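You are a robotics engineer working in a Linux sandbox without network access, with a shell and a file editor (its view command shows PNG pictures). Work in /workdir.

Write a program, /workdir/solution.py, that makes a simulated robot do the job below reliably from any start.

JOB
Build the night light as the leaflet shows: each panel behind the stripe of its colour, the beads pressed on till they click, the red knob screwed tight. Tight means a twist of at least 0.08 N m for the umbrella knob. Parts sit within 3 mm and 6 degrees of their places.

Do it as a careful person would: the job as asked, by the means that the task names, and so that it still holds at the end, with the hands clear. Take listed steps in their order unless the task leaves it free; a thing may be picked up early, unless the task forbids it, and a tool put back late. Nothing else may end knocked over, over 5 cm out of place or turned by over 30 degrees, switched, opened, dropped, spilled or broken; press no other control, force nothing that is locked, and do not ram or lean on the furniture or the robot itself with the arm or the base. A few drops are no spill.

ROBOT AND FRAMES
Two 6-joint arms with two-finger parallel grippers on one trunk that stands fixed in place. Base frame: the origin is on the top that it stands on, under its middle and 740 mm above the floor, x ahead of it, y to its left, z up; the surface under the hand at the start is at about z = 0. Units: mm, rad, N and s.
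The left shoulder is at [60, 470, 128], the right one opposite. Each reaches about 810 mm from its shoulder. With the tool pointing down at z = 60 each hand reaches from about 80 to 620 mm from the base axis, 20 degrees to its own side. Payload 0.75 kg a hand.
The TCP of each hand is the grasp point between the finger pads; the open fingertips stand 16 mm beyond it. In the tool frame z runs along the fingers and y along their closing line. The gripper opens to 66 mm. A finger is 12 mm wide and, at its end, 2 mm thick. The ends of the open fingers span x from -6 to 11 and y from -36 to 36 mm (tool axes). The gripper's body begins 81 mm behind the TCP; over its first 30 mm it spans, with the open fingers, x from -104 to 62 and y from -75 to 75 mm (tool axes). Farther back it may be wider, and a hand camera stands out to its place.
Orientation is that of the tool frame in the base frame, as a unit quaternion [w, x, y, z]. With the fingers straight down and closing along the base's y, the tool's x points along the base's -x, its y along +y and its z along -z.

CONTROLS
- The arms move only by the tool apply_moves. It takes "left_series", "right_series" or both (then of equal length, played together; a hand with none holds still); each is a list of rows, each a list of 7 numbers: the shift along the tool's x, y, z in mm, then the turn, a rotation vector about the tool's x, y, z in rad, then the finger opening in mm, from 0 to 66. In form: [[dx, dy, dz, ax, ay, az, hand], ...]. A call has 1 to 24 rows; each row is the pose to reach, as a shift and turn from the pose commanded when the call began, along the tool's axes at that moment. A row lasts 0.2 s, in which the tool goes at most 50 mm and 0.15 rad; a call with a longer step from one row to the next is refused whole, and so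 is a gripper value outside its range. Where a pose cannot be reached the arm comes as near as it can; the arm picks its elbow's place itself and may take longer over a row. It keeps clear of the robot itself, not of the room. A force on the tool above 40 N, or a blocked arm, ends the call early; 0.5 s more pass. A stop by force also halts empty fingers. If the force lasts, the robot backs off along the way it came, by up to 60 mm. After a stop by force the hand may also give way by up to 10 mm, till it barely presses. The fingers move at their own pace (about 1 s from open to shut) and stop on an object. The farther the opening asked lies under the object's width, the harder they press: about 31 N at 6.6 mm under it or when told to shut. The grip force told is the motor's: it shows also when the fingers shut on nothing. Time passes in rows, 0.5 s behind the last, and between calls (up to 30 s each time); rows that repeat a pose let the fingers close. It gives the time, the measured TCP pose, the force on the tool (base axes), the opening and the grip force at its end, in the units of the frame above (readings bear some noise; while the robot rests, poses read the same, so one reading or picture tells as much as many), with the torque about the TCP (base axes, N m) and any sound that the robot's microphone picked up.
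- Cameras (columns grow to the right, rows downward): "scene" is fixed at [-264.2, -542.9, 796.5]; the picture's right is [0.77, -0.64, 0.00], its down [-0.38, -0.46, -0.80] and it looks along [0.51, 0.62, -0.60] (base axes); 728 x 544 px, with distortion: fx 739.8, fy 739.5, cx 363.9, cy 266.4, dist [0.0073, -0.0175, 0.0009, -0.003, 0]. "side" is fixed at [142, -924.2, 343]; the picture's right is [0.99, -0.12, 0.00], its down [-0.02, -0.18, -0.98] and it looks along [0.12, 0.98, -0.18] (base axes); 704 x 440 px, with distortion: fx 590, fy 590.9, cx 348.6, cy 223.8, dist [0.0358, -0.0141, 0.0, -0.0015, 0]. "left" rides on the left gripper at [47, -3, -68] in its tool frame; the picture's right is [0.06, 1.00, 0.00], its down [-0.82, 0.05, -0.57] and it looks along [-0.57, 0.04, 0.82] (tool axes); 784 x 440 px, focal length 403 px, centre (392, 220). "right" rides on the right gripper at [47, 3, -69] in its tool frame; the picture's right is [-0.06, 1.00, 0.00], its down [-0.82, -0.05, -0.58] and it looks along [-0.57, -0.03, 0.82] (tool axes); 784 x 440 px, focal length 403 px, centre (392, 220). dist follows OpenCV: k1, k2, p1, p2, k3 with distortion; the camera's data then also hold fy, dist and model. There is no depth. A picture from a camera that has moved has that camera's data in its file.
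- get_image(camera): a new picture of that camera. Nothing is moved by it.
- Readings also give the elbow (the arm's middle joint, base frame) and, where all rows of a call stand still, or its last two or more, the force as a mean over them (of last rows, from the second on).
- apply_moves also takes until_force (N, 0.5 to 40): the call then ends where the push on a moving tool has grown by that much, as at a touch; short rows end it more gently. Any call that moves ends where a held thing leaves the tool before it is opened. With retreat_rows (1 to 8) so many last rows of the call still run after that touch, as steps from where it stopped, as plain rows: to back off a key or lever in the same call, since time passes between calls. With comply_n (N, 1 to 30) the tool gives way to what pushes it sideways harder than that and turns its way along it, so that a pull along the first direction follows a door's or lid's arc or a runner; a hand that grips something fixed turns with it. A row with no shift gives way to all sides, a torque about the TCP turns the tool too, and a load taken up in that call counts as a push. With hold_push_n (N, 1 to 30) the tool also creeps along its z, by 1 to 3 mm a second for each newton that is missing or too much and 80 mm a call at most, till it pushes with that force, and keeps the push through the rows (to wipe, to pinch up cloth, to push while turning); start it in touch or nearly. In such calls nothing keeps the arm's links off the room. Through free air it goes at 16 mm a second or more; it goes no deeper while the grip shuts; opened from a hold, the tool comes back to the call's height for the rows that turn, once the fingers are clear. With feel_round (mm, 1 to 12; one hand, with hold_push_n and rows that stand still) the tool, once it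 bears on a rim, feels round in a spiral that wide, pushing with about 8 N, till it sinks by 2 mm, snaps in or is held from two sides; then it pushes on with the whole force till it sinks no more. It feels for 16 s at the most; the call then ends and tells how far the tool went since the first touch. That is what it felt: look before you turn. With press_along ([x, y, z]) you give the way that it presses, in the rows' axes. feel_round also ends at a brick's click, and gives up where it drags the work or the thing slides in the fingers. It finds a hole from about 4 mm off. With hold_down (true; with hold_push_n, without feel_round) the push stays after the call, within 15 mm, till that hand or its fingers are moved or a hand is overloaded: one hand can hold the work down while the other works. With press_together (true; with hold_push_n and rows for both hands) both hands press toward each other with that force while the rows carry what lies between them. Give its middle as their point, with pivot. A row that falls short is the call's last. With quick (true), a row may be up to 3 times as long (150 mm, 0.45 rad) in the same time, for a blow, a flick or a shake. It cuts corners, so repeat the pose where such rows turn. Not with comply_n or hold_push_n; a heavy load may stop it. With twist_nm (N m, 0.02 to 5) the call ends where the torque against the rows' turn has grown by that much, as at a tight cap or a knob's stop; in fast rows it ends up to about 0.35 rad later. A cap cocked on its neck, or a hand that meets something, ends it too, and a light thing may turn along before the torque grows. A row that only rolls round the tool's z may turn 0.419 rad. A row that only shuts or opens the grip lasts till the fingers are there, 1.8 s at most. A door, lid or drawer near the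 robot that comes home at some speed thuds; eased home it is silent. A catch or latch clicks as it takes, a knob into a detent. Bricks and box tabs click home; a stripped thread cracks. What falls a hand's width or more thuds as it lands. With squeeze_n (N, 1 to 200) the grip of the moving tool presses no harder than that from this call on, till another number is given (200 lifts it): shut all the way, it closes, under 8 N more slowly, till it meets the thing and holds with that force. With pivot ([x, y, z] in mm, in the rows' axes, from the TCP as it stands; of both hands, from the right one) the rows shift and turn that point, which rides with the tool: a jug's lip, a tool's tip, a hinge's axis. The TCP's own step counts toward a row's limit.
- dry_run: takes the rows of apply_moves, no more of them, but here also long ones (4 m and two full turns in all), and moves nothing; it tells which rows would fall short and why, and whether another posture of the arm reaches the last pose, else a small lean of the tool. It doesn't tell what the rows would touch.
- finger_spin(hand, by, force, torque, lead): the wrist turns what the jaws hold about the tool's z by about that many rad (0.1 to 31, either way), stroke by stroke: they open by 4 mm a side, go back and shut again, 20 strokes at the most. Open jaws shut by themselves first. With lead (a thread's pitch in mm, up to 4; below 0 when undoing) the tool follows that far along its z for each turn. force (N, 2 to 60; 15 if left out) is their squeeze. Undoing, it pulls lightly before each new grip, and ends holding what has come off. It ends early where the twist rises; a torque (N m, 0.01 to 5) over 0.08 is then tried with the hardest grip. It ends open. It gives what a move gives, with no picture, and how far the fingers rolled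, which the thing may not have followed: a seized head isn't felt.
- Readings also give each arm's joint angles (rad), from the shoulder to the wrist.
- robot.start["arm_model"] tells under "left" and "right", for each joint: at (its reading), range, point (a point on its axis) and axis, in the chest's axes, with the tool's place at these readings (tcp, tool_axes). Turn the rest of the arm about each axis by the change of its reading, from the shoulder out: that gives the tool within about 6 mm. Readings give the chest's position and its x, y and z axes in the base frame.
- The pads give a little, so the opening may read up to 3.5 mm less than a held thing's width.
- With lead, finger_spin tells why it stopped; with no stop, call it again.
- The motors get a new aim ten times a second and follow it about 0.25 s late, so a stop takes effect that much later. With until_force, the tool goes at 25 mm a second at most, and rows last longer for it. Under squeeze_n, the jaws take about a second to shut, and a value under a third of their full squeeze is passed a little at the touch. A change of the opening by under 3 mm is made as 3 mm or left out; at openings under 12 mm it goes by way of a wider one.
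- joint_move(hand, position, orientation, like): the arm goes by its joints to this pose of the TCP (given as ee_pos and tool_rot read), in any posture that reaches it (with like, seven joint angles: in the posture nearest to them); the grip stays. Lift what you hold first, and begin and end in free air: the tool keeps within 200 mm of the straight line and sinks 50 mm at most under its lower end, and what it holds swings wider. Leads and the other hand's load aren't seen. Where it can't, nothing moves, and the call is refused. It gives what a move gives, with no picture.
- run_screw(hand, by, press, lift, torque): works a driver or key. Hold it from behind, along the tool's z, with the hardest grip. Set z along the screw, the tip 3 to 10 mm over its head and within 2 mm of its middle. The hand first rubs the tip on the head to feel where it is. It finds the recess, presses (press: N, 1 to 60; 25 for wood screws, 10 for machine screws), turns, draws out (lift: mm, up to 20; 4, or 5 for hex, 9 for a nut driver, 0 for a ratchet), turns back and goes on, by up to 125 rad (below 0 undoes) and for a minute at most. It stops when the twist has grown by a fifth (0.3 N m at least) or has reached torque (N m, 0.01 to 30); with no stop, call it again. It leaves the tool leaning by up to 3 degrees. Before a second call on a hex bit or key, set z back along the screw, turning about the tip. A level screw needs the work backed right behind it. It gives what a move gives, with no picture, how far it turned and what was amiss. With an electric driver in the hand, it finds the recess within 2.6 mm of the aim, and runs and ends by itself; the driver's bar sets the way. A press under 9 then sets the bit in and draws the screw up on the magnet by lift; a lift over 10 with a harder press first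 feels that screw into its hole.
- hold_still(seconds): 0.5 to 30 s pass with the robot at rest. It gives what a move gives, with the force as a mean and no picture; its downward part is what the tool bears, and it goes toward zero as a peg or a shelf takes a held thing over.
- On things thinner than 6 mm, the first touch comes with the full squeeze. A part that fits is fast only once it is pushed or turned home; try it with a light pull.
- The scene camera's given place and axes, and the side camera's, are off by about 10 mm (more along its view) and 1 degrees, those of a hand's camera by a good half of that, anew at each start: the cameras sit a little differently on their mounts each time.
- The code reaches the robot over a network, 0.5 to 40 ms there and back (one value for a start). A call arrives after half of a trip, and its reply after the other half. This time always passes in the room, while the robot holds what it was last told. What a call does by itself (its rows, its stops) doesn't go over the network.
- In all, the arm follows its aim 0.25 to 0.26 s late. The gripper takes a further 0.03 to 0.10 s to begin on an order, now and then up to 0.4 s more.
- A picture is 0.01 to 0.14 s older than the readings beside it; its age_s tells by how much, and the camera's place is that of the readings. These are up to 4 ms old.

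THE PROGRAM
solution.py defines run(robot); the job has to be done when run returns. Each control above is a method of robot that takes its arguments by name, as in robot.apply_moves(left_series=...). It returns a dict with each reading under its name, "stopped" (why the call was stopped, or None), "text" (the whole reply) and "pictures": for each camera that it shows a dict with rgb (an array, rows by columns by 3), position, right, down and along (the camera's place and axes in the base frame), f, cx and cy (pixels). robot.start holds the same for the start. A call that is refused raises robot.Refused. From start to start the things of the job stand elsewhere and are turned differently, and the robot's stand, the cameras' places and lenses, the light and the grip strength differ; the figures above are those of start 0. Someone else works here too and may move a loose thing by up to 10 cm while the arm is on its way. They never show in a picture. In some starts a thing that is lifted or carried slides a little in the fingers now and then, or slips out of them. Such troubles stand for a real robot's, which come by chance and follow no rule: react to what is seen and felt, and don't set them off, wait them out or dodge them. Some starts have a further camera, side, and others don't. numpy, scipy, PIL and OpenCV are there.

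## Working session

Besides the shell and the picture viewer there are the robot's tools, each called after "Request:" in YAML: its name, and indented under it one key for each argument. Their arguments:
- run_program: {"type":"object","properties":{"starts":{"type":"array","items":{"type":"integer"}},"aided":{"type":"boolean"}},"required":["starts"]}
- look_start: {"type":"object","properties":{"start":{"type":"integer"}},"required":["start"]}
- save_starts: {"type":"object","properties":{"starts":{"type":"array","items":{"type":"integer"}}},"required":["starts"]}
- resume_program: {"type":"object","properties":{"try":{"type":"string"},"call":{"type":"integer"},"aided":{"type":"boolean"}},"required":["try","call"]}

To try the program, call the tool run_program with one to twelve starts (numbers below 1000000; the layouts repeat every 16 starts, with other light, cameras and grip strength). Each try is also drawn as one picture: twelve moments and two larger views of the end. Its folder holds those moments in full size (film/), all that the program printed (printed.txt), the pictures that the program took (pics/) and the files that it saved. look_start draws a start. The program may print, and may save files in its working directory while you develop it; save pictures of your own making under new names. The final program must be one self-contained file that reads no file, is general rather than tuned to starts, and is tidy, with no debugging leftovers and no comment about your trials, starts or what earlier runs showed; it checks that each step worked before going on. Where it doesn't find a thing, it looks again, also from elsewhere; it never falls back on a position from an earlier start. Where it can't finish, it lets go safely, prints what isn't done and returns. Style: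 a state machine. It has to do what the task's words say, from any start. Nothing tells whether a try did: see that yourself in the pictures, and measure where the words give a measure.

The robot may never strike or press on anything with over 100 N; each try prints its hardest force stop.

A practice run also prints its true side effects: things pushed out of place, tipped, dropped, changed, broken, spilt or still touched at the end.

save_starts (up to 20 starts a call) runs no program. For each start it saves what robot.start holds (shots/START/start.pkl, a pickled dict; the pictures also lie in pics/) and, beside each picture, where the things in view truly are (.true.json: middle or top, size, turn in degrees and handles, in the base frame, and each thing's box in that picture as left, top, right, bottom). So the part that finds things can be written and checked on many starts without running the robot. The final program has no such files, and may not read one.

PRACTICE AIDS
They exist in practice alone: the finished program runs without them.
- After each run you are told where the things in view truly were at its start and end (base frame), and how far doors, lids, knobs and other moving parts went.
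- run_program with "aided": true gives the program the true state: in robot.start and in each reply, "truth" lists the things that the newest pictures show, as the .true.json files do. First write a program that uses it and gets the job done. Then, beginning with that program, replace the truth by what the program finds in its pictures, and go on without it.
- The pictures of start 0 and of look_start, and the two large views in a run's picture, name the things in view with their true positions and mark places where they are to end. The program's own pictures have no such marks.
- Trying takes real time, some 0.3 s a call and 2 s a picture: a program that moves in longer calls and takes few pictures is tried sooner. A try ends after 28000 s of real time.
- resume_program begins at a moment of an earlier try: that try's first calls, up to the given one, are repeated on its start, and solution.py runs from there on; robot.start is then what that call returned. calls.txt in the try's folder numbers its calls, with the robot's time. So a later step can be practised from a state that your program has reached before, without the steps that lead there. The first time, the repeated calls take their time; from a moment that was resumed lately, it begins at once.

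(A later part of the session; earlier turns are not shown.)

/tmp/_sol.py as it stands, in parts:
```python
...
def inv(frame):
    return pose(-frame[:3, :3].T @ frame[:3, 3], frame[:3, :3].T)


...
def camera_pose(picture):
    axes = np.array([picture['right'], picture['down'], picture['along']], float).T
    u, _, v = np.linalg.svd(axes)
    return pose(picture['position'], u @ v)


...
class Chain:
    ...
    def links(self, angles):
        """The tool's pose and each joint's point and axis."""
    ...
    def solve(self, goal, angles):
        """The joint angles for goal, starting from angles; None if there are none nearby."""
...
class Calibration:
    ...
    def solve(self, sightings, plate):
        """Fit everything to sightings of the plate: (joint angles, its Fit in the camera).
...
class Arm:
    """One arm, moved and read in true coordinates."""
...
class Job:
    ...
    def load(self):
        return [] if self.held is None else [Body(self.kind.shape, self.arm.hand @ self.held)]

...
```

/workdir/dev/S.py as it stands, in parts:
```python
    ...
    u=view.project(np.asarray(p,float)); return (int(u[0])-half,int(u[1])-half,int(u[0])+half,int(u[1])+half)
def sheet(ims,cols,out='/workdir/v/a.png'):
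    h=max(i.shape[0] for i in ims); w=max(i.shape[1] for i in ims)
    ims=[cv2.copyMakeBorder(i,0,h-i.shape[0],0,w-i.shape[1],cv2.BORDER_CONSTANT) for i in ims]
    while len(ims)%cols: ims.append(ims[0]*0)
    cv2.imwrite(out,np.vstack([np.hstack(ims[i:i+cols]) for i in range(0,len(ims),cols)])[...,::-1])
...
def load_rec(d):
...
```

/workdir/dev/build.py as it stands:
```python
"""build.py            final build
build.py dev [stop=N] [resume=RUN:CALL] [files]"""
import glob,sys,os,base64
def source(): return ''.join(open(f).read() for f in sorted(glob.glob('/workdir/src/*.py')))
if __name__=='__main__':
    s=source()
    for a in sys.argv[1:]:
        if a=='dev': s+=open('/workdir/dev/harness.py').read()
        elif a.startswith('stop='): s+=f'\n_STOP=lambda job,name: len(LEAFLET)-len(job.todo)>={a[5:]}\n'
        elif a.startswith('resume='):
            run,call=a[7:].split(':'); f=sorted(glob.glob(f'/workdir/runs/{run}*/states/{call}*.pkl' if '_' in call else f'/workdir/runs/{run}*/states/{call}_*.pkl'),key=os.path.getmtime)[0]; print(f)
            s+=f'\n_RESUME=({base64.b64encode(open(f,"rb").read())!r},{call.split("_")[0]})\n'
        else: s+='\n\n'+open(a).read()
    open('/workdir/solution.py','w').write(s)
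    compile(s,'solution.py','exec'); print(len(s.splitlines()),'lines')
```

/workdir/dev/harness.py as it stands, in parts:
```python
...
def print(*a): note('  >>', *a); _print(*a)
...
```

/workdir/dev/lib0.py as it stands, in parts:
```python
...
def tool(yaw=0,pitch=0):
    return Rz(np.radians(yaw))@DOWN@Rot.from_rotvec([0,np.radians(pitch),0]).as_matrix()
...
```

View /workdir/runs/043_start143/film.png

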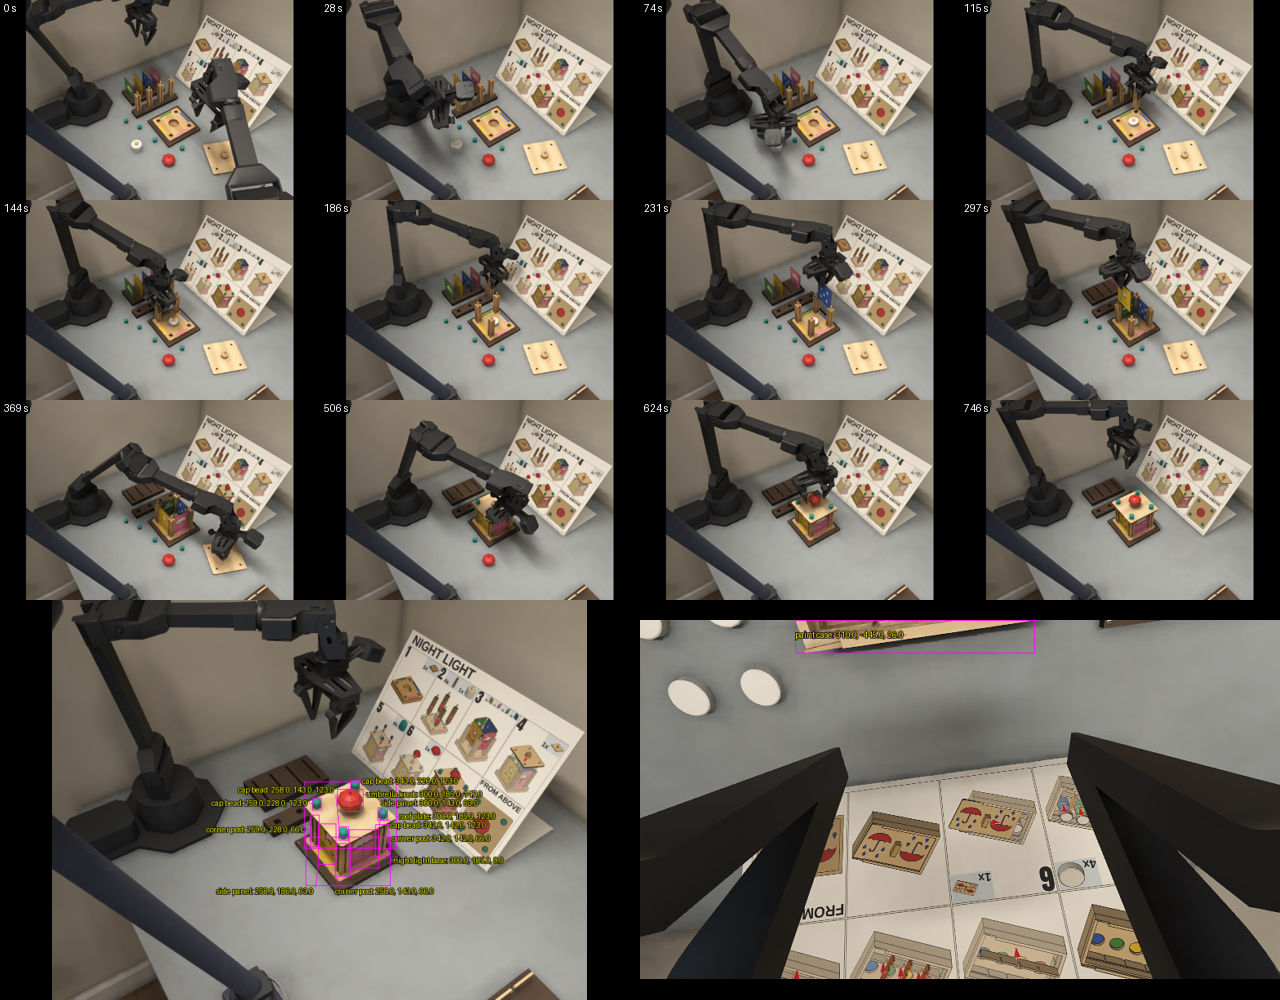

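```bash
cd /workdir && awk '$2>350 && $2<400' runs/043_start143/calls.txt | tr '\n' ';'; echo; ls runs/043_start143/pics/*.png | sed 's/.*\///' | tr '\n' ' ' | cut -c1-2600; echo; for s in 151 153; do echo $s; awk '$2>380 && $2<620 && $4=="get_image"{printf "%s(%d) ",$1,$2}' runs/043_start$s/calls.txt; echo; done
```

```text
307 350.7 s apply_moves;308 352.9 s apply_moves;309 352.9 s get_image;310 355.8 s apply_moves;311 355.8 s get_image;312 356.6 s apply_moves;313 357.7 s apply_moves;314 358.9 s apply_moves;315 358.9 s get_image;316 366.0 s apply_moves;317 366.8 s joint_move;318 366.8 s get_image;319 368.3 s apply_moves;320 368.3 s get_image;321 369.3 s apply_moves;322 369.4 s get_image;323 370.5 s apply_moves;324 370.6 s get_image;325 372.0 s apply_moves;326 372.1 s get_image;327 374.5 s apply_moves;328 375.2 s apply_moves;329 376.5 s apply_moves;330 379.9 s apply_moves;331 380.7 s joint_move;332 380.8 s get_image;333 387.5 s apply_moves;334 388.2 s joint_move;335 388.3 s get_image;336 389.9 s apply_moves;337 389.9 s get_image;338 390.9 s apply_moves;339 390.9 s get_image;340 392.1 s apply_moves;341 392.2 s get_image;342 393.8 s apply_moves;343 393.8 s get_image;344 399.7 s apply_moves;
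000_left.png 000_right.png 000_scene.png 000_side.png 003_left.png 006_left.png 008_left.png 010_left.png 013_left.png 015_left.png 018_left.png 020_left.png 023_left.png 025_left.png 028_left.png 030_left.png 033_left.png 035_left.png 038_left.png 040_left.png 044_left.png 046_left.png 048_left.png 051_left.png 053_left.png 057_left.png 060_left.png 062_left.png 065_left.png 067_left.png 071_left.png 076_left.png 078_left.png 080_left.png 083_left.png 085_left.png 089_left.png 092_left.png 094_left.png 097_left.png 099_left.png 103_left.png 107_left.png 109_left.png 112_left.png 114_left.png 117_left.png 120_left.png 123_left.png 126_left.png 128_left.png 130_left.png 134_left.png 138_left.png 140_left.png 142_left.png 144_left.png 146_left.png 150_left.png 153_left.png 155_left.png 157_left.png 159_left.png 164_left.png 167_left.png 169_left.png 171_left.png 174_left.png 176_left.png 179_left.png 182_left.png 185_left.png 187_left.png 189_left.png 193_left.png 197_left.png 199_left.png 201_left.png 203_left.png 205_left.png 210_left.png 213_left.png 216_left.png 219_left.png 221_left.png 224_left.png 227_left.png 229_left.png 234_left.png 237_left.png 239_left.png 241_left.png 243_left.png 245_left.png 249_left.png 252_left.png 254_left.png 256_left.png 259_left.png 262_left.png 265_left.png 269_left.png 272_left.png 274_left.png 276_left.png 278_left.png 280_left.png 284_left.png 287_left.png 290_left.png 293_left.png 296_left.png 298_left.png 300_left.png 303_left.png 307_left.png 309_left.png 313_left.png 316_left.png 318_left.png 320_left.png 323_left.png 325_left.png 328_left.png 331_left.png 333_left.png 335_left.png 338_left.png 342_left.png 344_left.png 348_left.png 351_left.png 353_left.png 356_left.png 358_left.png 360_left.png 366_left.png 369_left.png 372_left.png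 374_left.png 376_left.png 378_left.png 381_left.png 384_left.png 386_left.png 388_left.png 390_left.png 395_left.png 398_left.png 400_left.png 402_left.png 404_left.png 406_left.png 409_left.png 412_left.png 414_left.png 417_left.png 419_left.png 421_left.png 425_left.png 428_left.png 436_left.png 439_left.png 441_left.png 443_left.png 445_left.png 448_left.png 451_left.png 453_left.png 455_left.png 457_left.png 461_left.png 464_left.png 473_left.png 475_left.png 477_left.png 479_left.png 481_left.png 484_left.png 487_left.png 489_left.png 491_left.png 493_left.png 498_left.png 501_left.png 509_left.png 511_left.png 514_left.png 516_left.png 518_left.png 522_left.png 525_left.png 527_left.png 529_left.png 531_left.png 535_left.png 538_left.png 546_left.png 548_left.png 550_left.pn

151
335(381) 338(383) 340(384) 342(385) 345(388) 348(393) 350(396) 354(399) 357(405) 359(406) 361(407) 363(408) 365(410) 368(416) 371(419) 373(420) 375(422) 377(424) 381(428) 384(433) 386(435) 388(436) 390(437) 392(438) 395(444) 398(446) 400(447) 402(448) 404(449) 406(450) 410(453) 413(455) 421(466) 423(467) 427(475) 429(476) 431(477) 433(479) 435(480) 438(484) 441(486) 443(488) 445(489) 447(490) 451(493) 454(495) 463(505) 465(507) 467(508) 469(509) 471(510) 474(515) 477(517) 479(518) 481(519) 483(520) 487(523) 490(526) 497(535) 500(541) 502(543) 504(544) 506(545) 508(546) 511(552) 514(554) 517(556) 519(558) 521(559) 523(560) 527(563) 530(565) 538(575) 540(576) 543(578) 545(580) 547(581) 550(586) 553(589) 555(590) 561(602) 568(617) 
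153
347(385) 350(388) 352(389) 354(391) 356(393) 360(396) 363(403) 365(405) 367(406) 369(407) 371(408) 374(414) 377(416) 379(417) 381(418) 383(419) 387(423) 390(425) 399(441) 401(443) 403(444) 405(445) 407(446) 410(452) 413(454) 415(456) 417(457) 419(458) 423(462) 426(465) 434(477) 436(478) 439(480) 441(481) 443(482) 446(488) 449(489) 451(490) 453(492) 455(492) 459(496) 462(498) 471(517) 473(519) 476(522) 478(524) 485(541) 488(546) 490(548) 492(549) 494(550) 496(551) 499(556) 502(558) 504(559) 506(560) 508(561) 512(565) 515(569) 525(581) 527(583) 530(584) 532(586) 534(587) 537(593) 540(596) 542(597) 548(609) 
```

```bash
cd /workdir && cat > dev/pm.py <<'E'
# pm.py RUN call call ... : montage of the pictures taken at these calls (final builds, no trace)
import sys,glob,cv2,numpy as np
r=sys.argv[1]; A=sys.argv[2:]; o=dict(a.split('=') for a in A if '=' in a)
calls=[l.split() for l in open(f'/workdir/runs/{r}/calls.txt')]
gi=[(int(c[0]),float(c[1])) for c in calls if c[3]=='get_image']
pics=[p for p in sorted(glob.glob(f'/workdir/runs/{r}/pics/*_left.png')) if '/000_' not in p]
assert len(gi)==len(pics),(len(gi),len(pics))
m={n:(p,t) for (n,t),p in zip(gi,pics)}
ns=[]
for a in A:
    if '-' in a: lo,hi=map(int,a.split('-')); ns+=[n for n in m if lo<=n<=hi]
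    elif a.isdigit(): ns.append(int(a))
cols=int(o.get('cols',3)); w=1560//cols; ims=[]
for n in ns:
    im=cv2.imread(m[n][0]); im=cv2.resize(im,(w,int(im.shape[0]*w/im.shape[1])),interpolation=cv2.INTER_AREA)
    cv2.putText(im,f'{n} {m[n][1]:.0f}s',(4,18),0,.6,(0,255,255),2); ims.append(im)
while len(ims)%cols: ims.append(ims[0]*0)
cv2.imwrite(o.get('o','/workdir/v/a.png'),np.vstack([np.hstack(ims[k:k+cols]) for k in range(0,len(ims),cols)]))
E
python3 dev/pm.py 043_start143 318-343; python3 dev/pm.py 043_start153 471-494 o=/workdir/v/b.png;  python3 dev/pm.py 043_start151 410-435 o=/workdir/v/c.png
```

```text
(no output)
```

View /workdir/v/a.png

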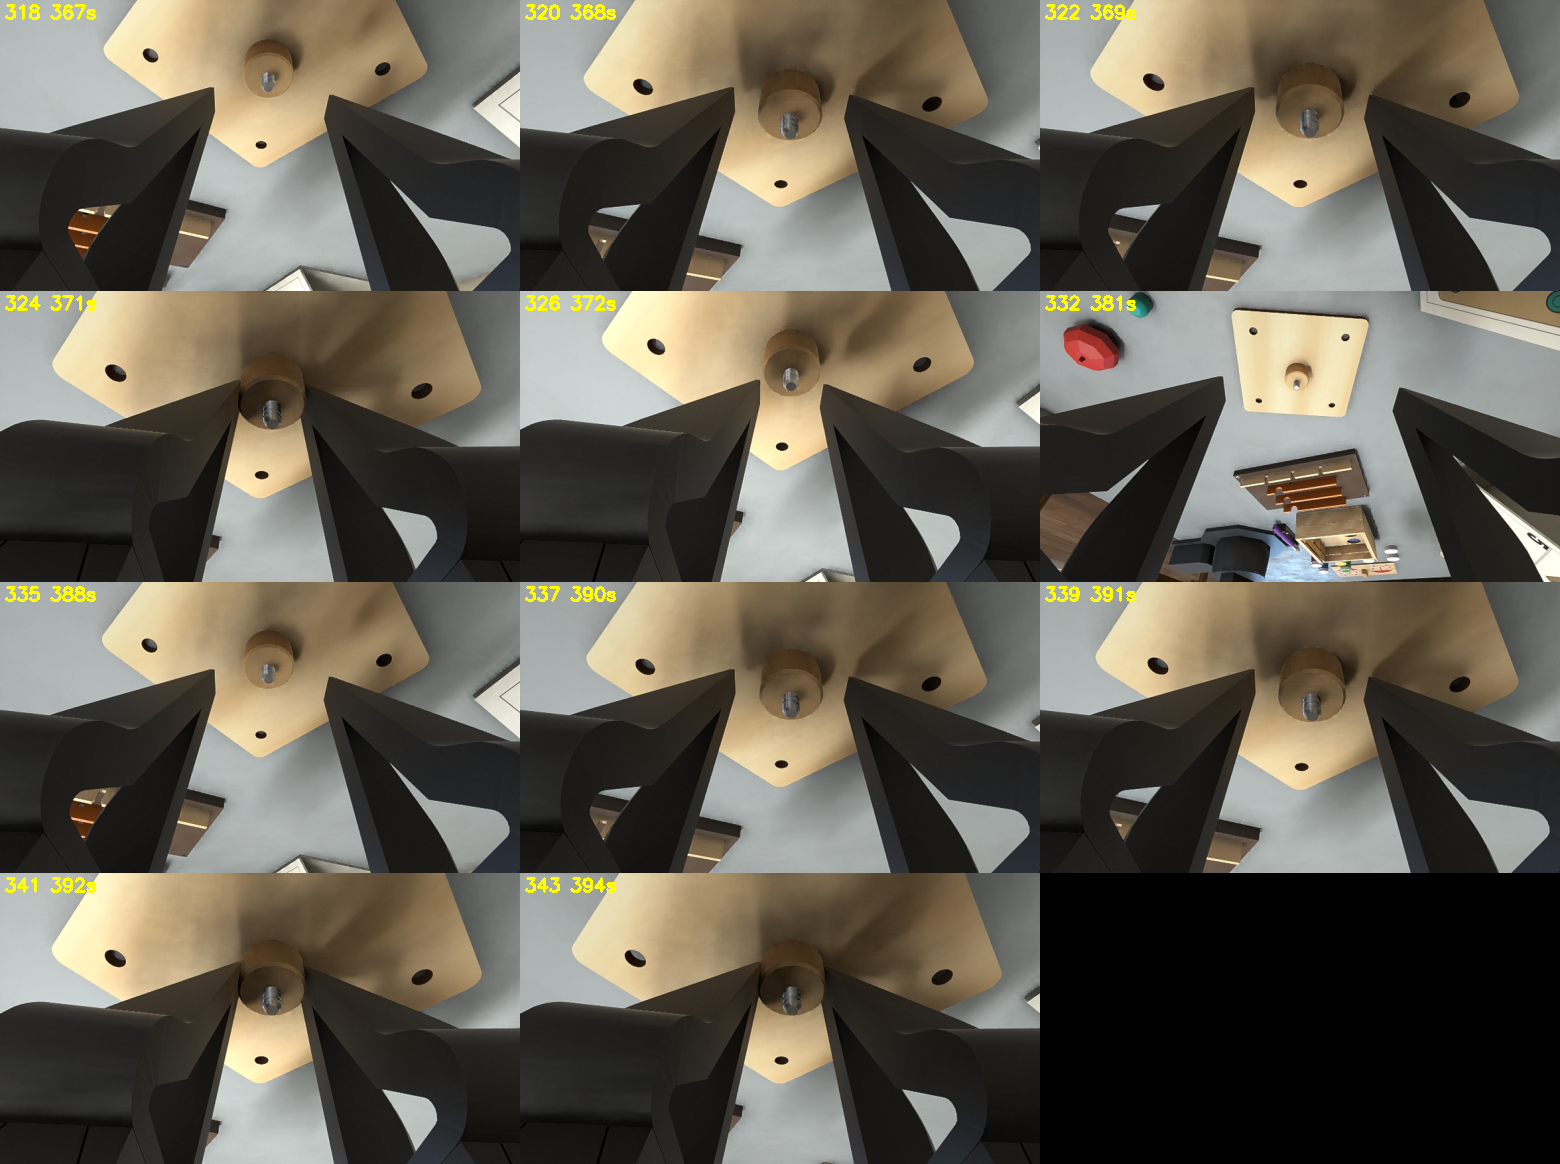

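View /workdir/v/b.png

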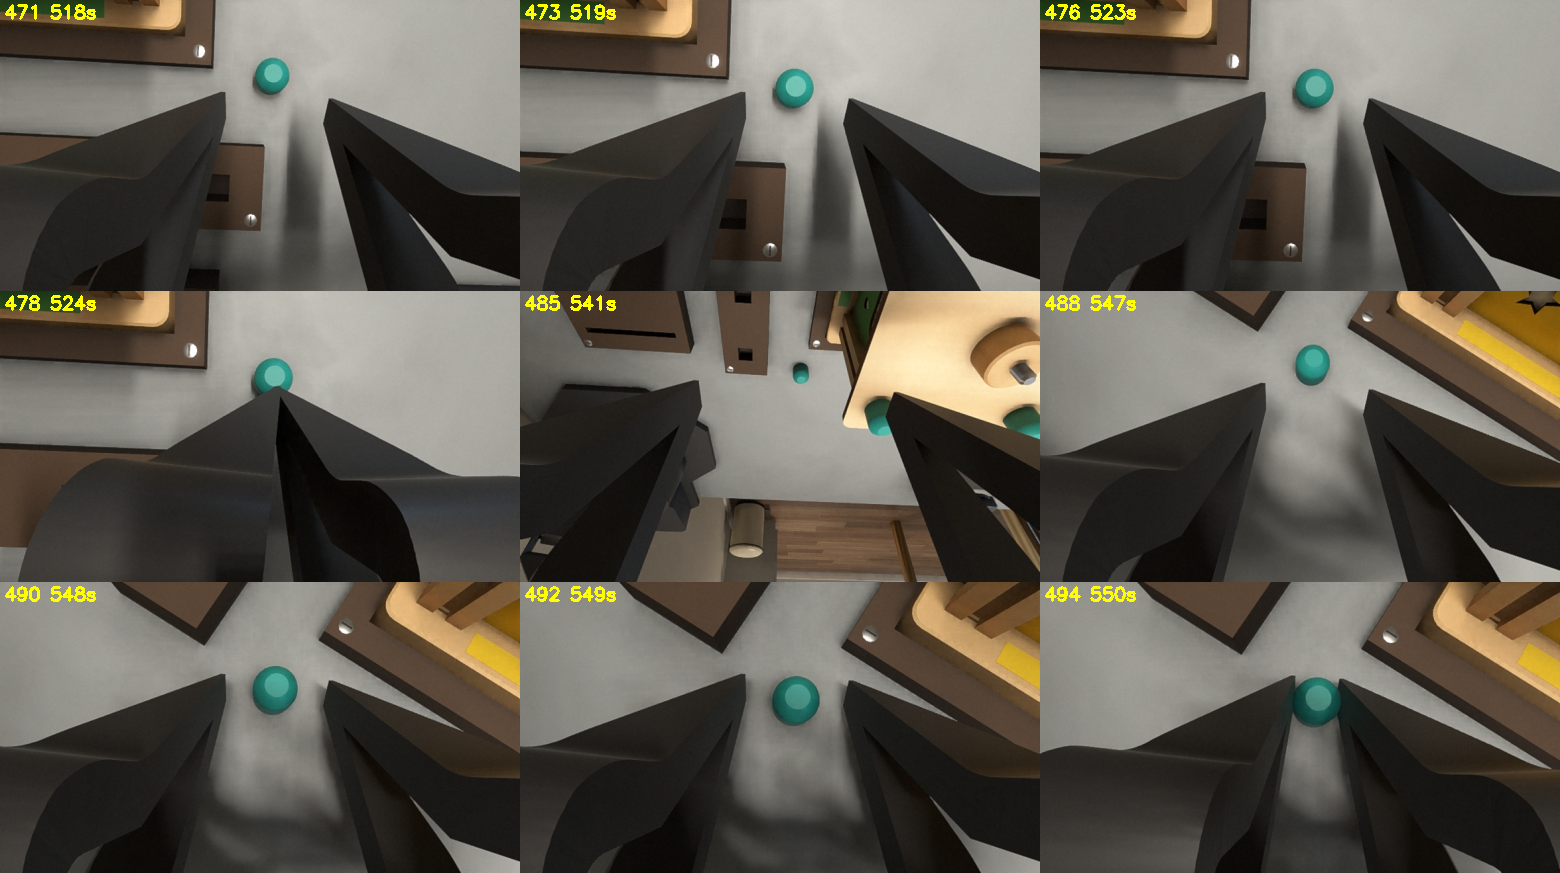

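View /workdir/v/c.png

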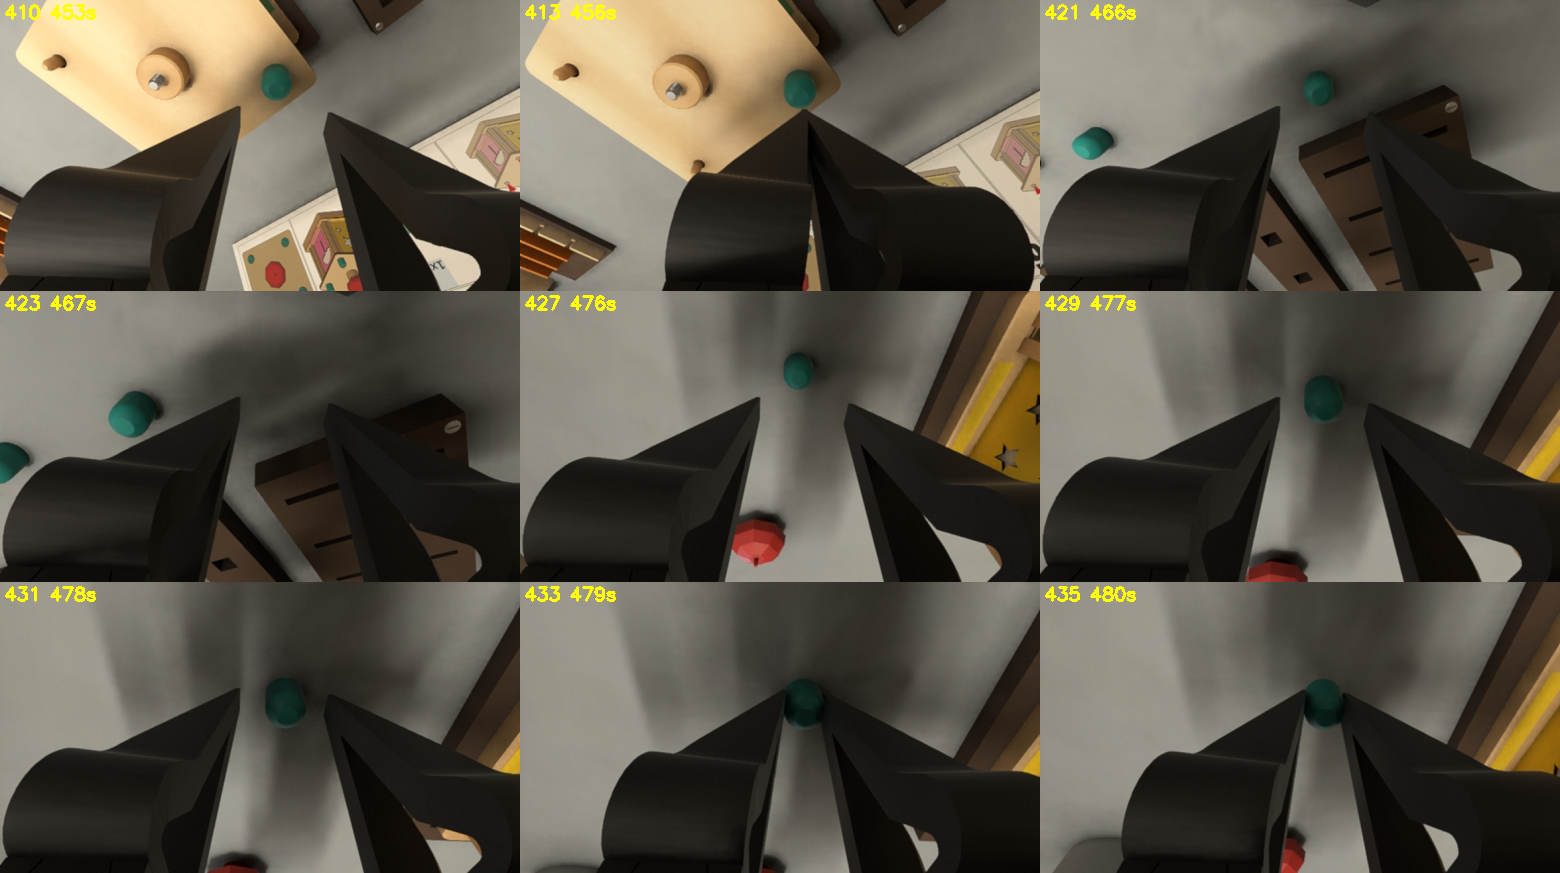

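```bash
cd /workdir && sed -n 468,488p runs/043_start153/calls.txt | tr '\n' ';'; python3 dev/build.py dev
```

```text
468 511.7 s apply_moves;469 517.0 s apply_moves;470 517.8 s joint_move;471 517.8 s get_image;472 519.0 s apply_moves;473 519.0 s get_image;474 520.8 s apply_moves;475 522.7 s apply_moves;476 522.8 s get_image;477 524.4 s apply_moves;478 524.4 s get_image;479 525.1 s apply_moves;480 526.3 s apply_moves;481 532.8 s apply_moves;482 538.1 s apply_moves;483 540.1 s apply_moves;484 540.9 s joint_move;485 541.0 s get_image;486 546.0 s apply_moves;487 546.7 s joint_move;488 546.8 s get_image;2087 lines
```

Request:
run_program:
  starts: [153,143]

```text
start 153: the program ran to its end; ended at 692 s after 570 calls; force stops 0; side effects: none; picture: runs/044_start153/film.png
truly, at the start (base frame, mm): battery light middle [232.0, 54.0, 21.0], turned -83.0 degrees; corner post middle [222.0, 315.0, 64.0], turned -90.0 degrees; corner post middle [274.0, 315.0, 64.0], turned -90.0 degrees; corner post middle [326.0, 315.0, 64.0], turned -90.0 degrees; corner post middle [378.0, 315.0, 64.0], turned -90.0 degrees; side panel middle [321.0, 410.0, 48.0], turned -90.0 degrees; side panel middle [237.0, 410.0, 48.0], turned -90.0 degrees; side panel middle [363.0, 410.0, 48.0], turned -90.0 degrees; side panel middle [279.0, 410.0, 48.0], turned -90.0 degrees; roof plate middle [376.0, -70.0, 15.0], turned 37.0 degrees; cap bead middle [110.0, 193.0, 9.0], turned 155.0 degrees; cap bead middle [167.0, 225.0, 9.0], turned -86.0 degrees; cap bead middle [198.0, 262.0, 9.0], turned -104.0 degrees; cap bead middle [185.0, 110.0, 9.0], turned -64.0 degrees; umbrella knob middle [141.0, 42.0, 18.0], turned -126.0 degrees; paint case middle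 [310.0, -445.0, 26.0], turned -90.0 degrees
truly, at the end (base frame, mm): battery light middle [301.0, 185.0, 26.0], turned -68.0 degrees; corner post middle [343.0, 226.0, 66.0], turned -91.0 degrees; corner post middle [259.0, 228.0, 66.0], turned -91.0 degrees; corner post middle [257.0, 144.0, 66.0], turned -90.0 degrees; corner post middle [341.0, 142.0, 66.0], turned -91.0 degrees; side panel middle [342.0, 185.0, 63.0], turned 89.0 degrees; side panel middle [301.0, 227.0, 63.0], turned -1.0 degrees; side panel middle [300.0, 143.0, 63.0], turned -1.0 degrees; side panel middle [258.0, 186.0, 63.0], turned -91.0 degrees; roof plate middle [301.0, 186.0, 123.0], turned 89.0 degrees; cap bead middle [343.0, 226.0, 123.0], turned -176.0 degrees; cap bead middle [259.0, 228.0, 123.0], turned -12.0 degrees; cap bead middle [341.0, 142.0, 123.0], turned -74.0 degrees; cap bead middle [257.0, 144.0, 123.0], turned -19.0 degrees; umbrella knob middle [301.0, 186.0, 147.0], turned -106.0 degrees; paint case middle [310.0, -445.0, 26.0], turned -90.0 degrees
The night light is built.
left 0 calls 570 sim 692.4 real 1011

start 143: the program ran to its end; ended at 723 s after 603 calls; force stops 0; side effects: none; picture: runs/044_start143/film.png
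truly, at the start (base frame, mm): battery light middle [131.0, 175.0, 21.0], turned -53.0 degrees; corner post middle [222.0, 315.0, 64.0], turned -90.0 degrees; corner post middle [274.0, 315.0, 64.0], turned -90.0 degrees; corner post middle [326.0, 315.0, 64.0], turned -90.0 degrees; corner post middle [378.0, 315.0, 64.0], turned -90.0 degrees; side panel middle [321.0, 410.0, 48.0], turned -90.0 degrees; side panel middle [237.0, 410.0, 48.0], turned -90.0 degrees; side panel middle [363.0, 410.0, 48.0], turned -90.0 degrees; side panel middle [279.0, 410.0, 48.0], turned -90.0 degrees; roof plate middle [365.0, -27.0, 15.0], turned 67.0 degrees; cap bead middle [158.0, 304.0, 9.0], turned -77.0 degrees; cap bead middle [186.0, 249.0, 9.0], turned -109.0 degrees; cap bead middle [202.0, 165.0, 9.0], turned -96.0 degrees; cap bead middle [263.0, 81.0, 9.0], turned 7.0 degrees; umbrella knob middle [193.0, 65.0, 18.0], turned 151.0 degrees; night light base middle [300.0, 185.0, 9.0], turned -90.0 degrees
truly, at the end (base frame, mm): battery light middle [300.0, 185.0, 26.0], turned -25.0 degrees; corner post middle [343.0, 226.0, 66.0], turned -91.0 degrees; corner post middle [259.0, 228.0, 66.0], turned -89.0 degrees; corner post middle [258.0, 143.0, 66.0], turned -90.0 degrees; corner post middle [342.0, 142.0, 66.0], turned -90.0 degrees; side panel middle [302.0, 227.0, 63.0], turned -1.0 degrees; side panel middle [300.0, 143.0, 63.0], turned -1.0 degrees; side panel middle [258.0, 186.0, 63.0], turned -91.0 degrees; roof plate middle [300.0, 185.0, 123.0], turned 89.0 degrees; cap bead middle [343.0, 226.0, 123.0], turned -48.0 degrees; cap bead middle [259.0, 228.0, 123.0], turned -33.0 degrees; cap bead middle [342.0, 142.0, 123.0], turned -97.0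 degrees; cap bead middle [258.0, 143.0, 123.0], turned 23.0 degrees; umbrella knob middle [300.0, 185.0, 147.0], turned 179.0 degrees; paint case middle [310.0, -445.0, 26.0], turned -90.0 degrees; night light base middle [300.0, 185.0, 9.0], turned -91.0 degrees
The night light is built.
left 0 calls 603 sim 723.5 real 1059
```

```bash
cd /workdir/dev && cat S.py | head -60; grep -nE "bead" ../runs/044_start153/trace.txt | grep "==" | head -50 | cut -c1-80 | tr '\n' ';'; grep -E "move#.* (take|travel)" ../runs/044_start153/trace.txt | tail -28 | cut -c1-160
```

```text
import sys; sys.path.insert(0,'/workdir/dev')
import build as _b
open('/tmp/_sol.py','w').write(_b.source())
exec(compile(_b.source(),'/tmp/_sol.py','exec'))
import pickle,glob,json,time
np.set_printoptions(precision=2,suppress=True,linewidth=200)
def qpose(r,side='left'):
    q=r[side+'_tool_rot']; return pose(r[side+'_ee_pos'],Rotation.from_quat([q[1],q[2],q[3],q[0]]).as_matrix())
def overlay(view,bodies,scale=2,crop=None,gamma=.8,others=()):
    im=(255*(np.clip(view.image,0,255)/255.)**gamma).astype('u1')
    x0=y0=0
    if crop is not None:
        x0,y0,x1,y1=[int(v) for v in crop]; p=600; im=cv2.copyMakeBorder(im,p,p,p,p,cv2.BORDER_CONSTANT)[max(y0+p,0):y1+p,max(x0+p,0):x1+p]
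    im=cv2.resize(im,None,fx=scale,fy=scale,interpolation=cv2.INTER_CUBIC)
    for sh,fr,*o in bodies:
        e=visible_edges(view,sh,fr,o[0] if o else others)
        if not len(e.points): continue
        tc=inv(view.camera)@fr; px=view.pixels(carry(tc,e.points)); t,hit=match_edges(view,e,tc,1.5); good=hit&(norm(t-px)<.8)
        for u,g in zip(px,good):
            c=((u-[x0,y0]+.5)*scale-.5); cv2.circle(im,(int(c[0]*16),int(c[1]*16)),16 if scale>2 else 12,(0,255,0) if g else (255,0,255),-1,cv2.LINE_AA,4)
    return im
def crop_at(view,p,half=60):
    u=view.project(np.asarray(p,float)); return (int(u[0])-half,int(u[1])-half,int(u[0])+half,int(u[1])+half)
def sheet(ims,cols,out='/workdir/v/a.png'):
    h=max(i.shape[0] for i in ims); w=max(i.shape[1] for i in ims)
    ims=[cv2.copyMakeBorder(i,0,h-i.shape[0],0,w-i.shape[1],cv2.BORDER_CONSTANT) for i in ims]
    while len(ims)%cols: ims.append(ims[0]*0)
    cv2.imwrite(out,np.vstack([np.hstack(ims[i:i+cols]) for i in range(0,len(ims),cols)])[...,::-1])
def unshave(d,gap=66):
    v=View(dict(rgb=d['rgb'],f=403.4,cx=392,cy=220,position=[0,0,0],right=X,down=Y,along=Z),d['camera'],d['hand'],fingers_at(d['hand'],d.get('gap',gap)))
    v.image=d['rgb'].astype('f4'); return v
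PAL=dict(dark=(40,40,40),wood=(200,150,90),yellow=(255,255,0),green=(0,200,0),teal=(0,255,255),blue=(0,0,255),pink=(255,100,220),red=(255,0,0),white=(255,255,255))
def maskpic(v):
    m=colour_masks(v); im=np.full(v.image.shape,120,'u1')
    for k in PAL: im[m[k]>.5]=PAL[k]
    return im
def rundir(d): return sorted(glob.glob(f'/workdir/runs/{d}*'))[0]
def load_rec(d):
    d=rundir(d); f=open(f'{d}/rec.pkl','rb'); R=[]
    while True:
        try: R.append(pickle.load(f))
        except EOFError: break
    G=[r for n,k,r in R if n=='get_image' and not isinstance(r,tuple)]
    F=sorted([x for x in glob.glob(d+'/pics/*.png') if '/000_' not in x],key=lambda x:int(x.split('/')[-1].split('_')[0]))
    if G and any(p['rgb'] is None for p in G[0]['pictures'].values()):
        for r,x in zip(G,F[-len(G):]):
            for p in r['pictures'].values(): p['file']=x
    return R
def pic_of(r):
    p=list(r['pictures'].values())[0]
    return p if p['rgb'] is not None else {**p,'rgb':cv2.imread(p['file'])[...,::-1].copy()}
KINDS={k.name:k for k in (POST,*PANELS,LIGHT,ROOF,BEAD,KNOB)}
SHARED=[PLATE, JIG, TRUNK, ARM_FOOT] + [x for k in (POST, *PANELS, LIGHT, ROOF, BEAD, KNOB) for x in (k, k.shape, k.rack) if x is not None]
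class Run:
    def __init__(s,d):
        s.R=load_rec(d); s.F=pickle.load(open(rundir(d)+'/fits.pkl','rb')); s.n0=int(open(rundir(d)+'/trace.txt').readline().split()[1])
    def fits(s,n): return [f for f in s.F if f['n']==n]
    def view(s,n):
        F=s.fits(n); p=pic_of(s.R[n-s.n0][2])
        if not F: return View(p)
744:== 337 t=405 real=511 choose bead 0;745:== 337 t=405 real=513 approach bead 0;750:== 340 t=411 real=518 take bead 0;760:== 348 t=416 real=526 bring bead 0;766:== 351 t=422 real=534 line_up bead 0;773:== 354 t=424 real=538 insert bead 0;795:== 363 t=431 real=554 inspect bead 0;800:== 364 t=431 real=555 press bead 0;809:== 372 t=439 real=569 advance bead 0;810:== 372 t=439 real=569 choose bead 1;811:== 372 t=439 real=573 approach bead 1;816:== 375 t=450 real=580 take bead 1;834:== 383 t=455 real=588 bring bead 1;844:== 386 t=461 real=599 line_up bead 1;855:== 389 t=463 real=602 insert bead 1;882:== 398 t=470 real=620 inspect bead 1;886:== 399 t=470 real=621 press bead 1;896:== 408 t=478 real=635 advance bead 1;897:== 408 t=478 real=635 choose bead 2;898:== 408 t=478 real=636 approach bead 2;903:== 411 t=485 real=643 take bead 2;914:== 419 t=489 real=650 bring bead 2;919:== 422 t=494 real=657 line_up bead 2;925:== 425 t=496 real=660 insert bead 2;940:== 434 t=502 real=674 inspect bead 2;944:== 435 t=502 real=675 press bead 2;954:== 444 t=511 real=691 advance bead 2;955:== 444 t=511 real=691 choose bead 3;956:== 444 t=511 real=692 approach bead 3;961:== 447 t=516 real=697 take bead 3;980:== 456 t=523 real=707 bring bead 3;989:== 459 t=529 real=717 line_up bead 3;999:== 462 t=531 real=721 insert bead 3;1018:== 471 t=537 real=737 inspect bead 3;1022:== 472 t=537 real=738 press bead 3;1031:== 480 t=546 real=752 advance bead 3;  move#316 take x1 to [371.6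 -68.1  25.6] err [ 0.87 -0.57 -0.91 -0.12  0.01 -0.09] F [-6.2  8.8  0.2] gap 43.0
  move#322 travel x14 to [296.4 184.8 163.3] err [-1.12  0.55 -0.88  0.2   0.17  0.13] F [ 4.  -4.2 -0.3] gap 22.8 off [-1.19  0.64 30.13]
  move#338 travel x11 to [106.6 190.2  63.5] err [ 0.02 -1.15 -0.07  0.14  0.08  0.  ] F [ 0.9 -1.   1.9] gap 34.8
  move#341 take x3 to [106.4 190.7  27.6] err [-0.43 -0.54  1.11 -0.17 -0.1  -0.09] F [0.6 0.4 2.5] gap 34.8
  move#343 take x2 to [106.3 190.6  20.8] err [-0.22 -0.56  0.66 -0.03 -0.04  0.05] F [-0.9 -0.2  2.8] gap 34.8
  move#349 travel x14 to [340.3 225.1 161.4] err [-1.87  2.26 -2.69  0.24  0.36 -0.12] F [-2.3  2.4  0.2] gap 14.5 off [-2.    2.36 22.34]
  move#365 travel x1 to [340.7 225.5 172.3] err [-0.89 -0.28  1.07 -0.18 -0.02 -0.15] F [ 3.7 -2.5  2. ] gap 0.0
  move#373 travel x23 to [149.7 222.3  62.2] err [ 1.3  -0.07  0.27 -0.23  0.19  0.37] F [ 0.3 -0.4  1.1] gap 35.0
  move#376 take x3 to [155.3 224.2  26.6] err [-0.44 -0.18  0.39 -0.05 -0.06 -0.06] F [-0.3  0.2  2.3] gap 35.0
  move#378 take x2 to [156.4 224.8  20.5] err [-1.26 -0.05  0.2   0.27  0.06 -0.19] F [-0.6 -0.3  2.1] gap 35.0
  move#384 travel x15 to [252.9 222.2 160. ] err [-1.16 -0.94 -0.08  0.05 -0.1  -0.39] F [-0.2  0.6  2.5] gap 14.8 off [-1.09 -0.92 24.93]
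  move#400 travel x2 to [252.8 223.2 172.2] err [ 0.94  0.21 -0.41 -0.06 -0.11  0.33] F [ 4.3 -4.1  1.1] gap 0.0
  move#409 travel x15 to [161.6 100.6  59.2] err [-2.39  0.81 -0.71  0.11  0.09 -0.12] F [ 0.2 -0.4  1.8] gap 35.0
  move#412 take x3 to [171.9 106.8  26.3] err [-0.8  -0.28 -0.52  0.05  0.24 -0.09] F [-0.2 -0.7  2.9] gap 35.0
  move#414 take x2 to [173.9 107.9  19.7] err [-0.14 -0.05  0.38 -0.07  0.27 -0.23] F [ 0.3 -0.6  1.9] gap 35.0
  move#420 travel x14 to [251.4 137.9 160.3] err [-1.77  0.86 -0.67  0.23  0.13  0.07] F [ 0.2 -0.6  2.7] gap 15.0 off [-1.83  0.94 24.35]
  move#436 travel x4 to [252.8 139.8 172.1] err [ 0.54 -0.06  0.12  0.49 -0.08 -0.11] F [ 2.8 -6.7  1.7] gap 0.0
  move#445 travel x12 to [192.2 292.8  53.4] err [-1.99  1.14 -0.03  0.03 -0.05 -0.39] F [0.3 0.3 2.7] gap 35.0
  move#448 take x3 to [192.4 269.2  26.1] err [ 0.2   0.43  0.1   0.05 -0.31  0.12] F [ 0.6 -0.2  1.6] gap 35.0
  move#450 take x2 to [192.4 265.5  21.3] err [ 1.55 -0.2   0.58  0.08 -0.1   0.13] F [-2.6  3.3  1.2] gap 35.0
  move#451 take x1 to [192.4 265.5  21.3] err [ 0.51 -0.29 -0.03 -0.15 -0.41 -0.18] F [0.7 0.8 2.6] gap 35.0
  move#457 travel x17 to [335.4 146.  161.4] err [ 0.21  0.31 -0.45 -0.1   0.32 -0.28] F [-4.   3.4 -0.2] gap 15.0 off [ 0.08  0.26 24.55]
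  move#473 travel x7 to [339.  140.  172.3] err [-0.89 -0.03  1.11 -0.11  0.01  0.05] F [-3.4  3.9 -2.4] gap 0.0
  move#481 travel x12 to [136.   42.4  63.7] err [-0.49  0.62  0.26 -0.2  -0.07 -0.53] F [-0.3 -0.5  2.3] gap 61.2
  move#484 take x3 to [136.   42.7  29.6] err [-0.17 -0.13 -0.09 -0.07 -0.07 -0.35] F [ 0.6 -0.4  1.8] gap 61.2
  move#486 take x2 to [135.9  42.6  22.1] err [-0.23  1.13  0.   -0.17 -0.07 -0.33] F [-0.8 -1.   3. ] gap 61.2
  move#492 travel x12 to [294.  186.3 173.8] err [ 1.42 -1.52  1.22 -0.14 -0.23  0.24] F [ 3.9 -5.8  0.9] gap 41.0 off [ 1.51 -1.57 24.23]
  move#569 travel x15 to [337.  310.2 220. ] err [-1.59  0.86  4.45 -0.74 -0.41  1.29] F [ 5.4 -3.1  1.2] gap 65.8
```

```bash
cd /workdir/dev && sed -n 60,90p S.py; cat > t69.py <<'E'
from S import *
import types
def angles_from(run, calls_wanted, chain, mount):
    calls=[l.split() for l in open(f'/workdir/runs/{run}/calls.txt')]
    gi=[int(c[0]) for c in calls if c[3]=='get_image']
    js=[p for p in sorted(glob.glob(f'/workdir/runs/{run}/pics/*_left.json')) if '/000_' not in p]
    m=dict(zip(gi,js))
    for n in calls_wanted:
        d=json.load(open(m[n])); 
        cam=camera_pose(d); tool=cam@inv(mount)
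        b=np.arctan2(tool[1,3]-470,tool[0,3]-60)
        best=None
        for sp in (-2,0,2):
            a=chain.solve(tool,np.array([-b,.2,1.8,0,1.1,sp]))
            if a is not None: best=a;break
        _,pts,_=chain.links(best)
        print(n,tool[:3,3],'z',tool[:3,2],'x',tool[:3,0],best,'wrist',pts[4],'elbow',pts[2])
R=load_rec('044_start153'); st=R[0][2]
rb=types.SimpleNamespace(start={**st,'pictures':{'left':json.load(open('/workdir/runs/044_start153/pics/000_left.json'))}})
arm=Arm(rb,'left')
print(arm.chain.limits)
angles_from('043_start153',[471,473,476,478,488,490,492],arm.chain,arm.mounts[0])
angles_from('044_start153',[447,449,452,454],arm.chain,arm.mounts[0])
E
OMP_NUM_THREADS=1 python3 t69.py
```

```text
        if not F: return View(p)
        f=F[-1]; return View(p,f['camera'],f['hand'],fingers_at(f['hand'],f['gap']))
def shape_of(f): return PLATE if f['name'] in ('plate','other') else KINDS[f['name']].shape
def others_of(f): return [Body(SHARED[i],p) for i,p in f['others']]
def prose(r): return ' | '.join(l for l in r['text'].splitlines() if not l.startswith(('left_', 'right_', 'chest', 'time_s','left joints','right joints')))
class ReplayEnd(BaseException): pass
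class Replay:
    class Refused(Exception): pass
    def __init__(s,d,stop=None): s.R=load_rec(d); s.start=s.R[0][2]; s.n=0; s.stop=stop
    def __getattr__(s,name):
        def call(**kw):
            s.n+=1
            if s.n>=len(s.R) or (s.stop and s.n>s.stop): raise ReplayEnd('end')
            n,k,r=s.R[s.n]
            if n!=name: raise ReplayEnd(f'diverged at {s.n}: {n} vs {name}')
            if isinstance(r,tuple): raise s.Refused(r[1])
            if n=='get_image': r={**r,'pictures':{c:pic_of(r) for c in r['pictures']}}
            return r
        return call
from scipy.spatial import cKDTree
def parfit(make,p,groups,free=None,iters=4):
    """groups: list of [views,pose,spread,others]; fits shape params and poses"""
    p=dict(p); free=free or list(p)
    for it in range(iters):
        sh=make(**p); alts=[make(**{**p,k:p[k]+.05}) for k in free]; n=len(free); H=np.eye(n)*1.; g=np.zeros(n); tot=[]
        for G in groups:
            f=fit(G[0],sh,G[1],G[2],G[3],reaches=(4,2.5,2) if it<2 else (2,1.5)); G[1]=f.pose; A=[];r=[]
            for v in G[0]:
                e=visible_edges(v,sh,f.pose,G[3])
                if not len(e.points): continue
                tc=inv(v.camera)@f.pose; tg,hit=match_edges(v,e,tc,4 if it<2 else 2); P,N,tg=e.points[hit],e.normals[hit],tg[hit]
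[[-3.05 -1.82  0.03 -3.05 -1.83 -3.05]
 [ 3.05  1.22  3.11  3.05  2.2   3.05]]
471 [199.52 288.82  58.86] z [ 0.03 -0.51 -0.86] x [ 0.07 -0.86  0.51] [ 0.54 -0.44  2.72  0.74  0.68 -4.64] wrist [192.68 391.25 230.18] elbow [ -3.55 507.91 424.85]
473 [199.97 281.76  44.59] z [ 0.03 -0.51 -0.86] x [ 0.07 -0.86  0.51] [ 0.57 -0.37  2.73  0.81  0.6  -4.7 ] wrist [193.49 383.67 216.23] elbow [ 16.34 498.4  429.45]
476 [200.1  281.87  44.49] z [ 0.03 -0.51 -0.86] x [ 0.07 -0.86  0.51] [ 0.57 -0.36  2.73  0.82  0.6  -4.71] wrist [194.13 383.81 216.13] elbow [ 16.82 497.91 429.57]
478 [199.6  282.18  43.32] z [ 0.03 -0.51 -0.86] x [ 0.07 -0.86  0.51] [ 0.57 -0.36  2.73  0.82  0.6  -4.71] wrist [194.27 383.7  215.23] elbow [ 17.94 497.19 429.79]
488 [157.38 239.93  47.18] z [ 0.53  0.29 -0.8 ] x [0.66 0.45 0.6 ] [ 1.6   0.07  2.3  -0.59  1.2  -0.62] wrist [ 51.79 181.28 206.23] elbow [ 57.59 388.79 422.84]
490 [177.19 251.52  19.41] z [ 0.53  0.29 -0.8 ] x [0.66 0.45 0.6 ] [ 1.53  0.13  2.37 -0.66  1.08 -0.58] wrist [ 70.95 193.16 178.14] elbow [ 63.75 373.15 418.06]
492 [181.18 253.82  15.5 ] z [ 0.53  0.29 -0.8 ] x [0.66 0.45 0.6 ] [ 1.52  0.13  2.38 -0.68  1.06 -0.58] wrist [ 75.14 195.66 174.44] elbow [ 65.36 371.36 417.43]
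447 [201.84 295.34  54.26] z [ 0.04 -0.64 -0.77] x [-0.07  0.77 -0.64] [ 0.34 -0.4   2.79  1.05  0.74 -1.95] wrist [193.22 422.53 208.  ] elbow [  0.42 491.45 427.29]
449 [200.15 273.79  26.11] z [ 0.04 -0.63 -0.77] x [-0.07  0.77 -0.63] [ 0.49 -0.23  2.81  1.32  0.59 -2.16] wrist [192.27 400.   180.69] elbow [ 49.77 475.56 433.67]
452 [200.31 269.51  20.72] z [ 0.04 -0.63 -0.77] x [-0.06  0.77 -0.63] [ 0.51 -0.19  2.81  1.39  0.57 -2.22] wrist [192.99 395.96 175.14] elbow [ 60.36 469.93 433.89]
454 [199.44 269.12  20.68] z [ 0.03 -0.64 -0.77] x [-0.06  0.77 -0.64] [ 0.51 -0.19  2.8   1.39  0.58 -2.22] wrist [193.21 395.97 174.81] elbow [ 61.   469.58 433.88]
```

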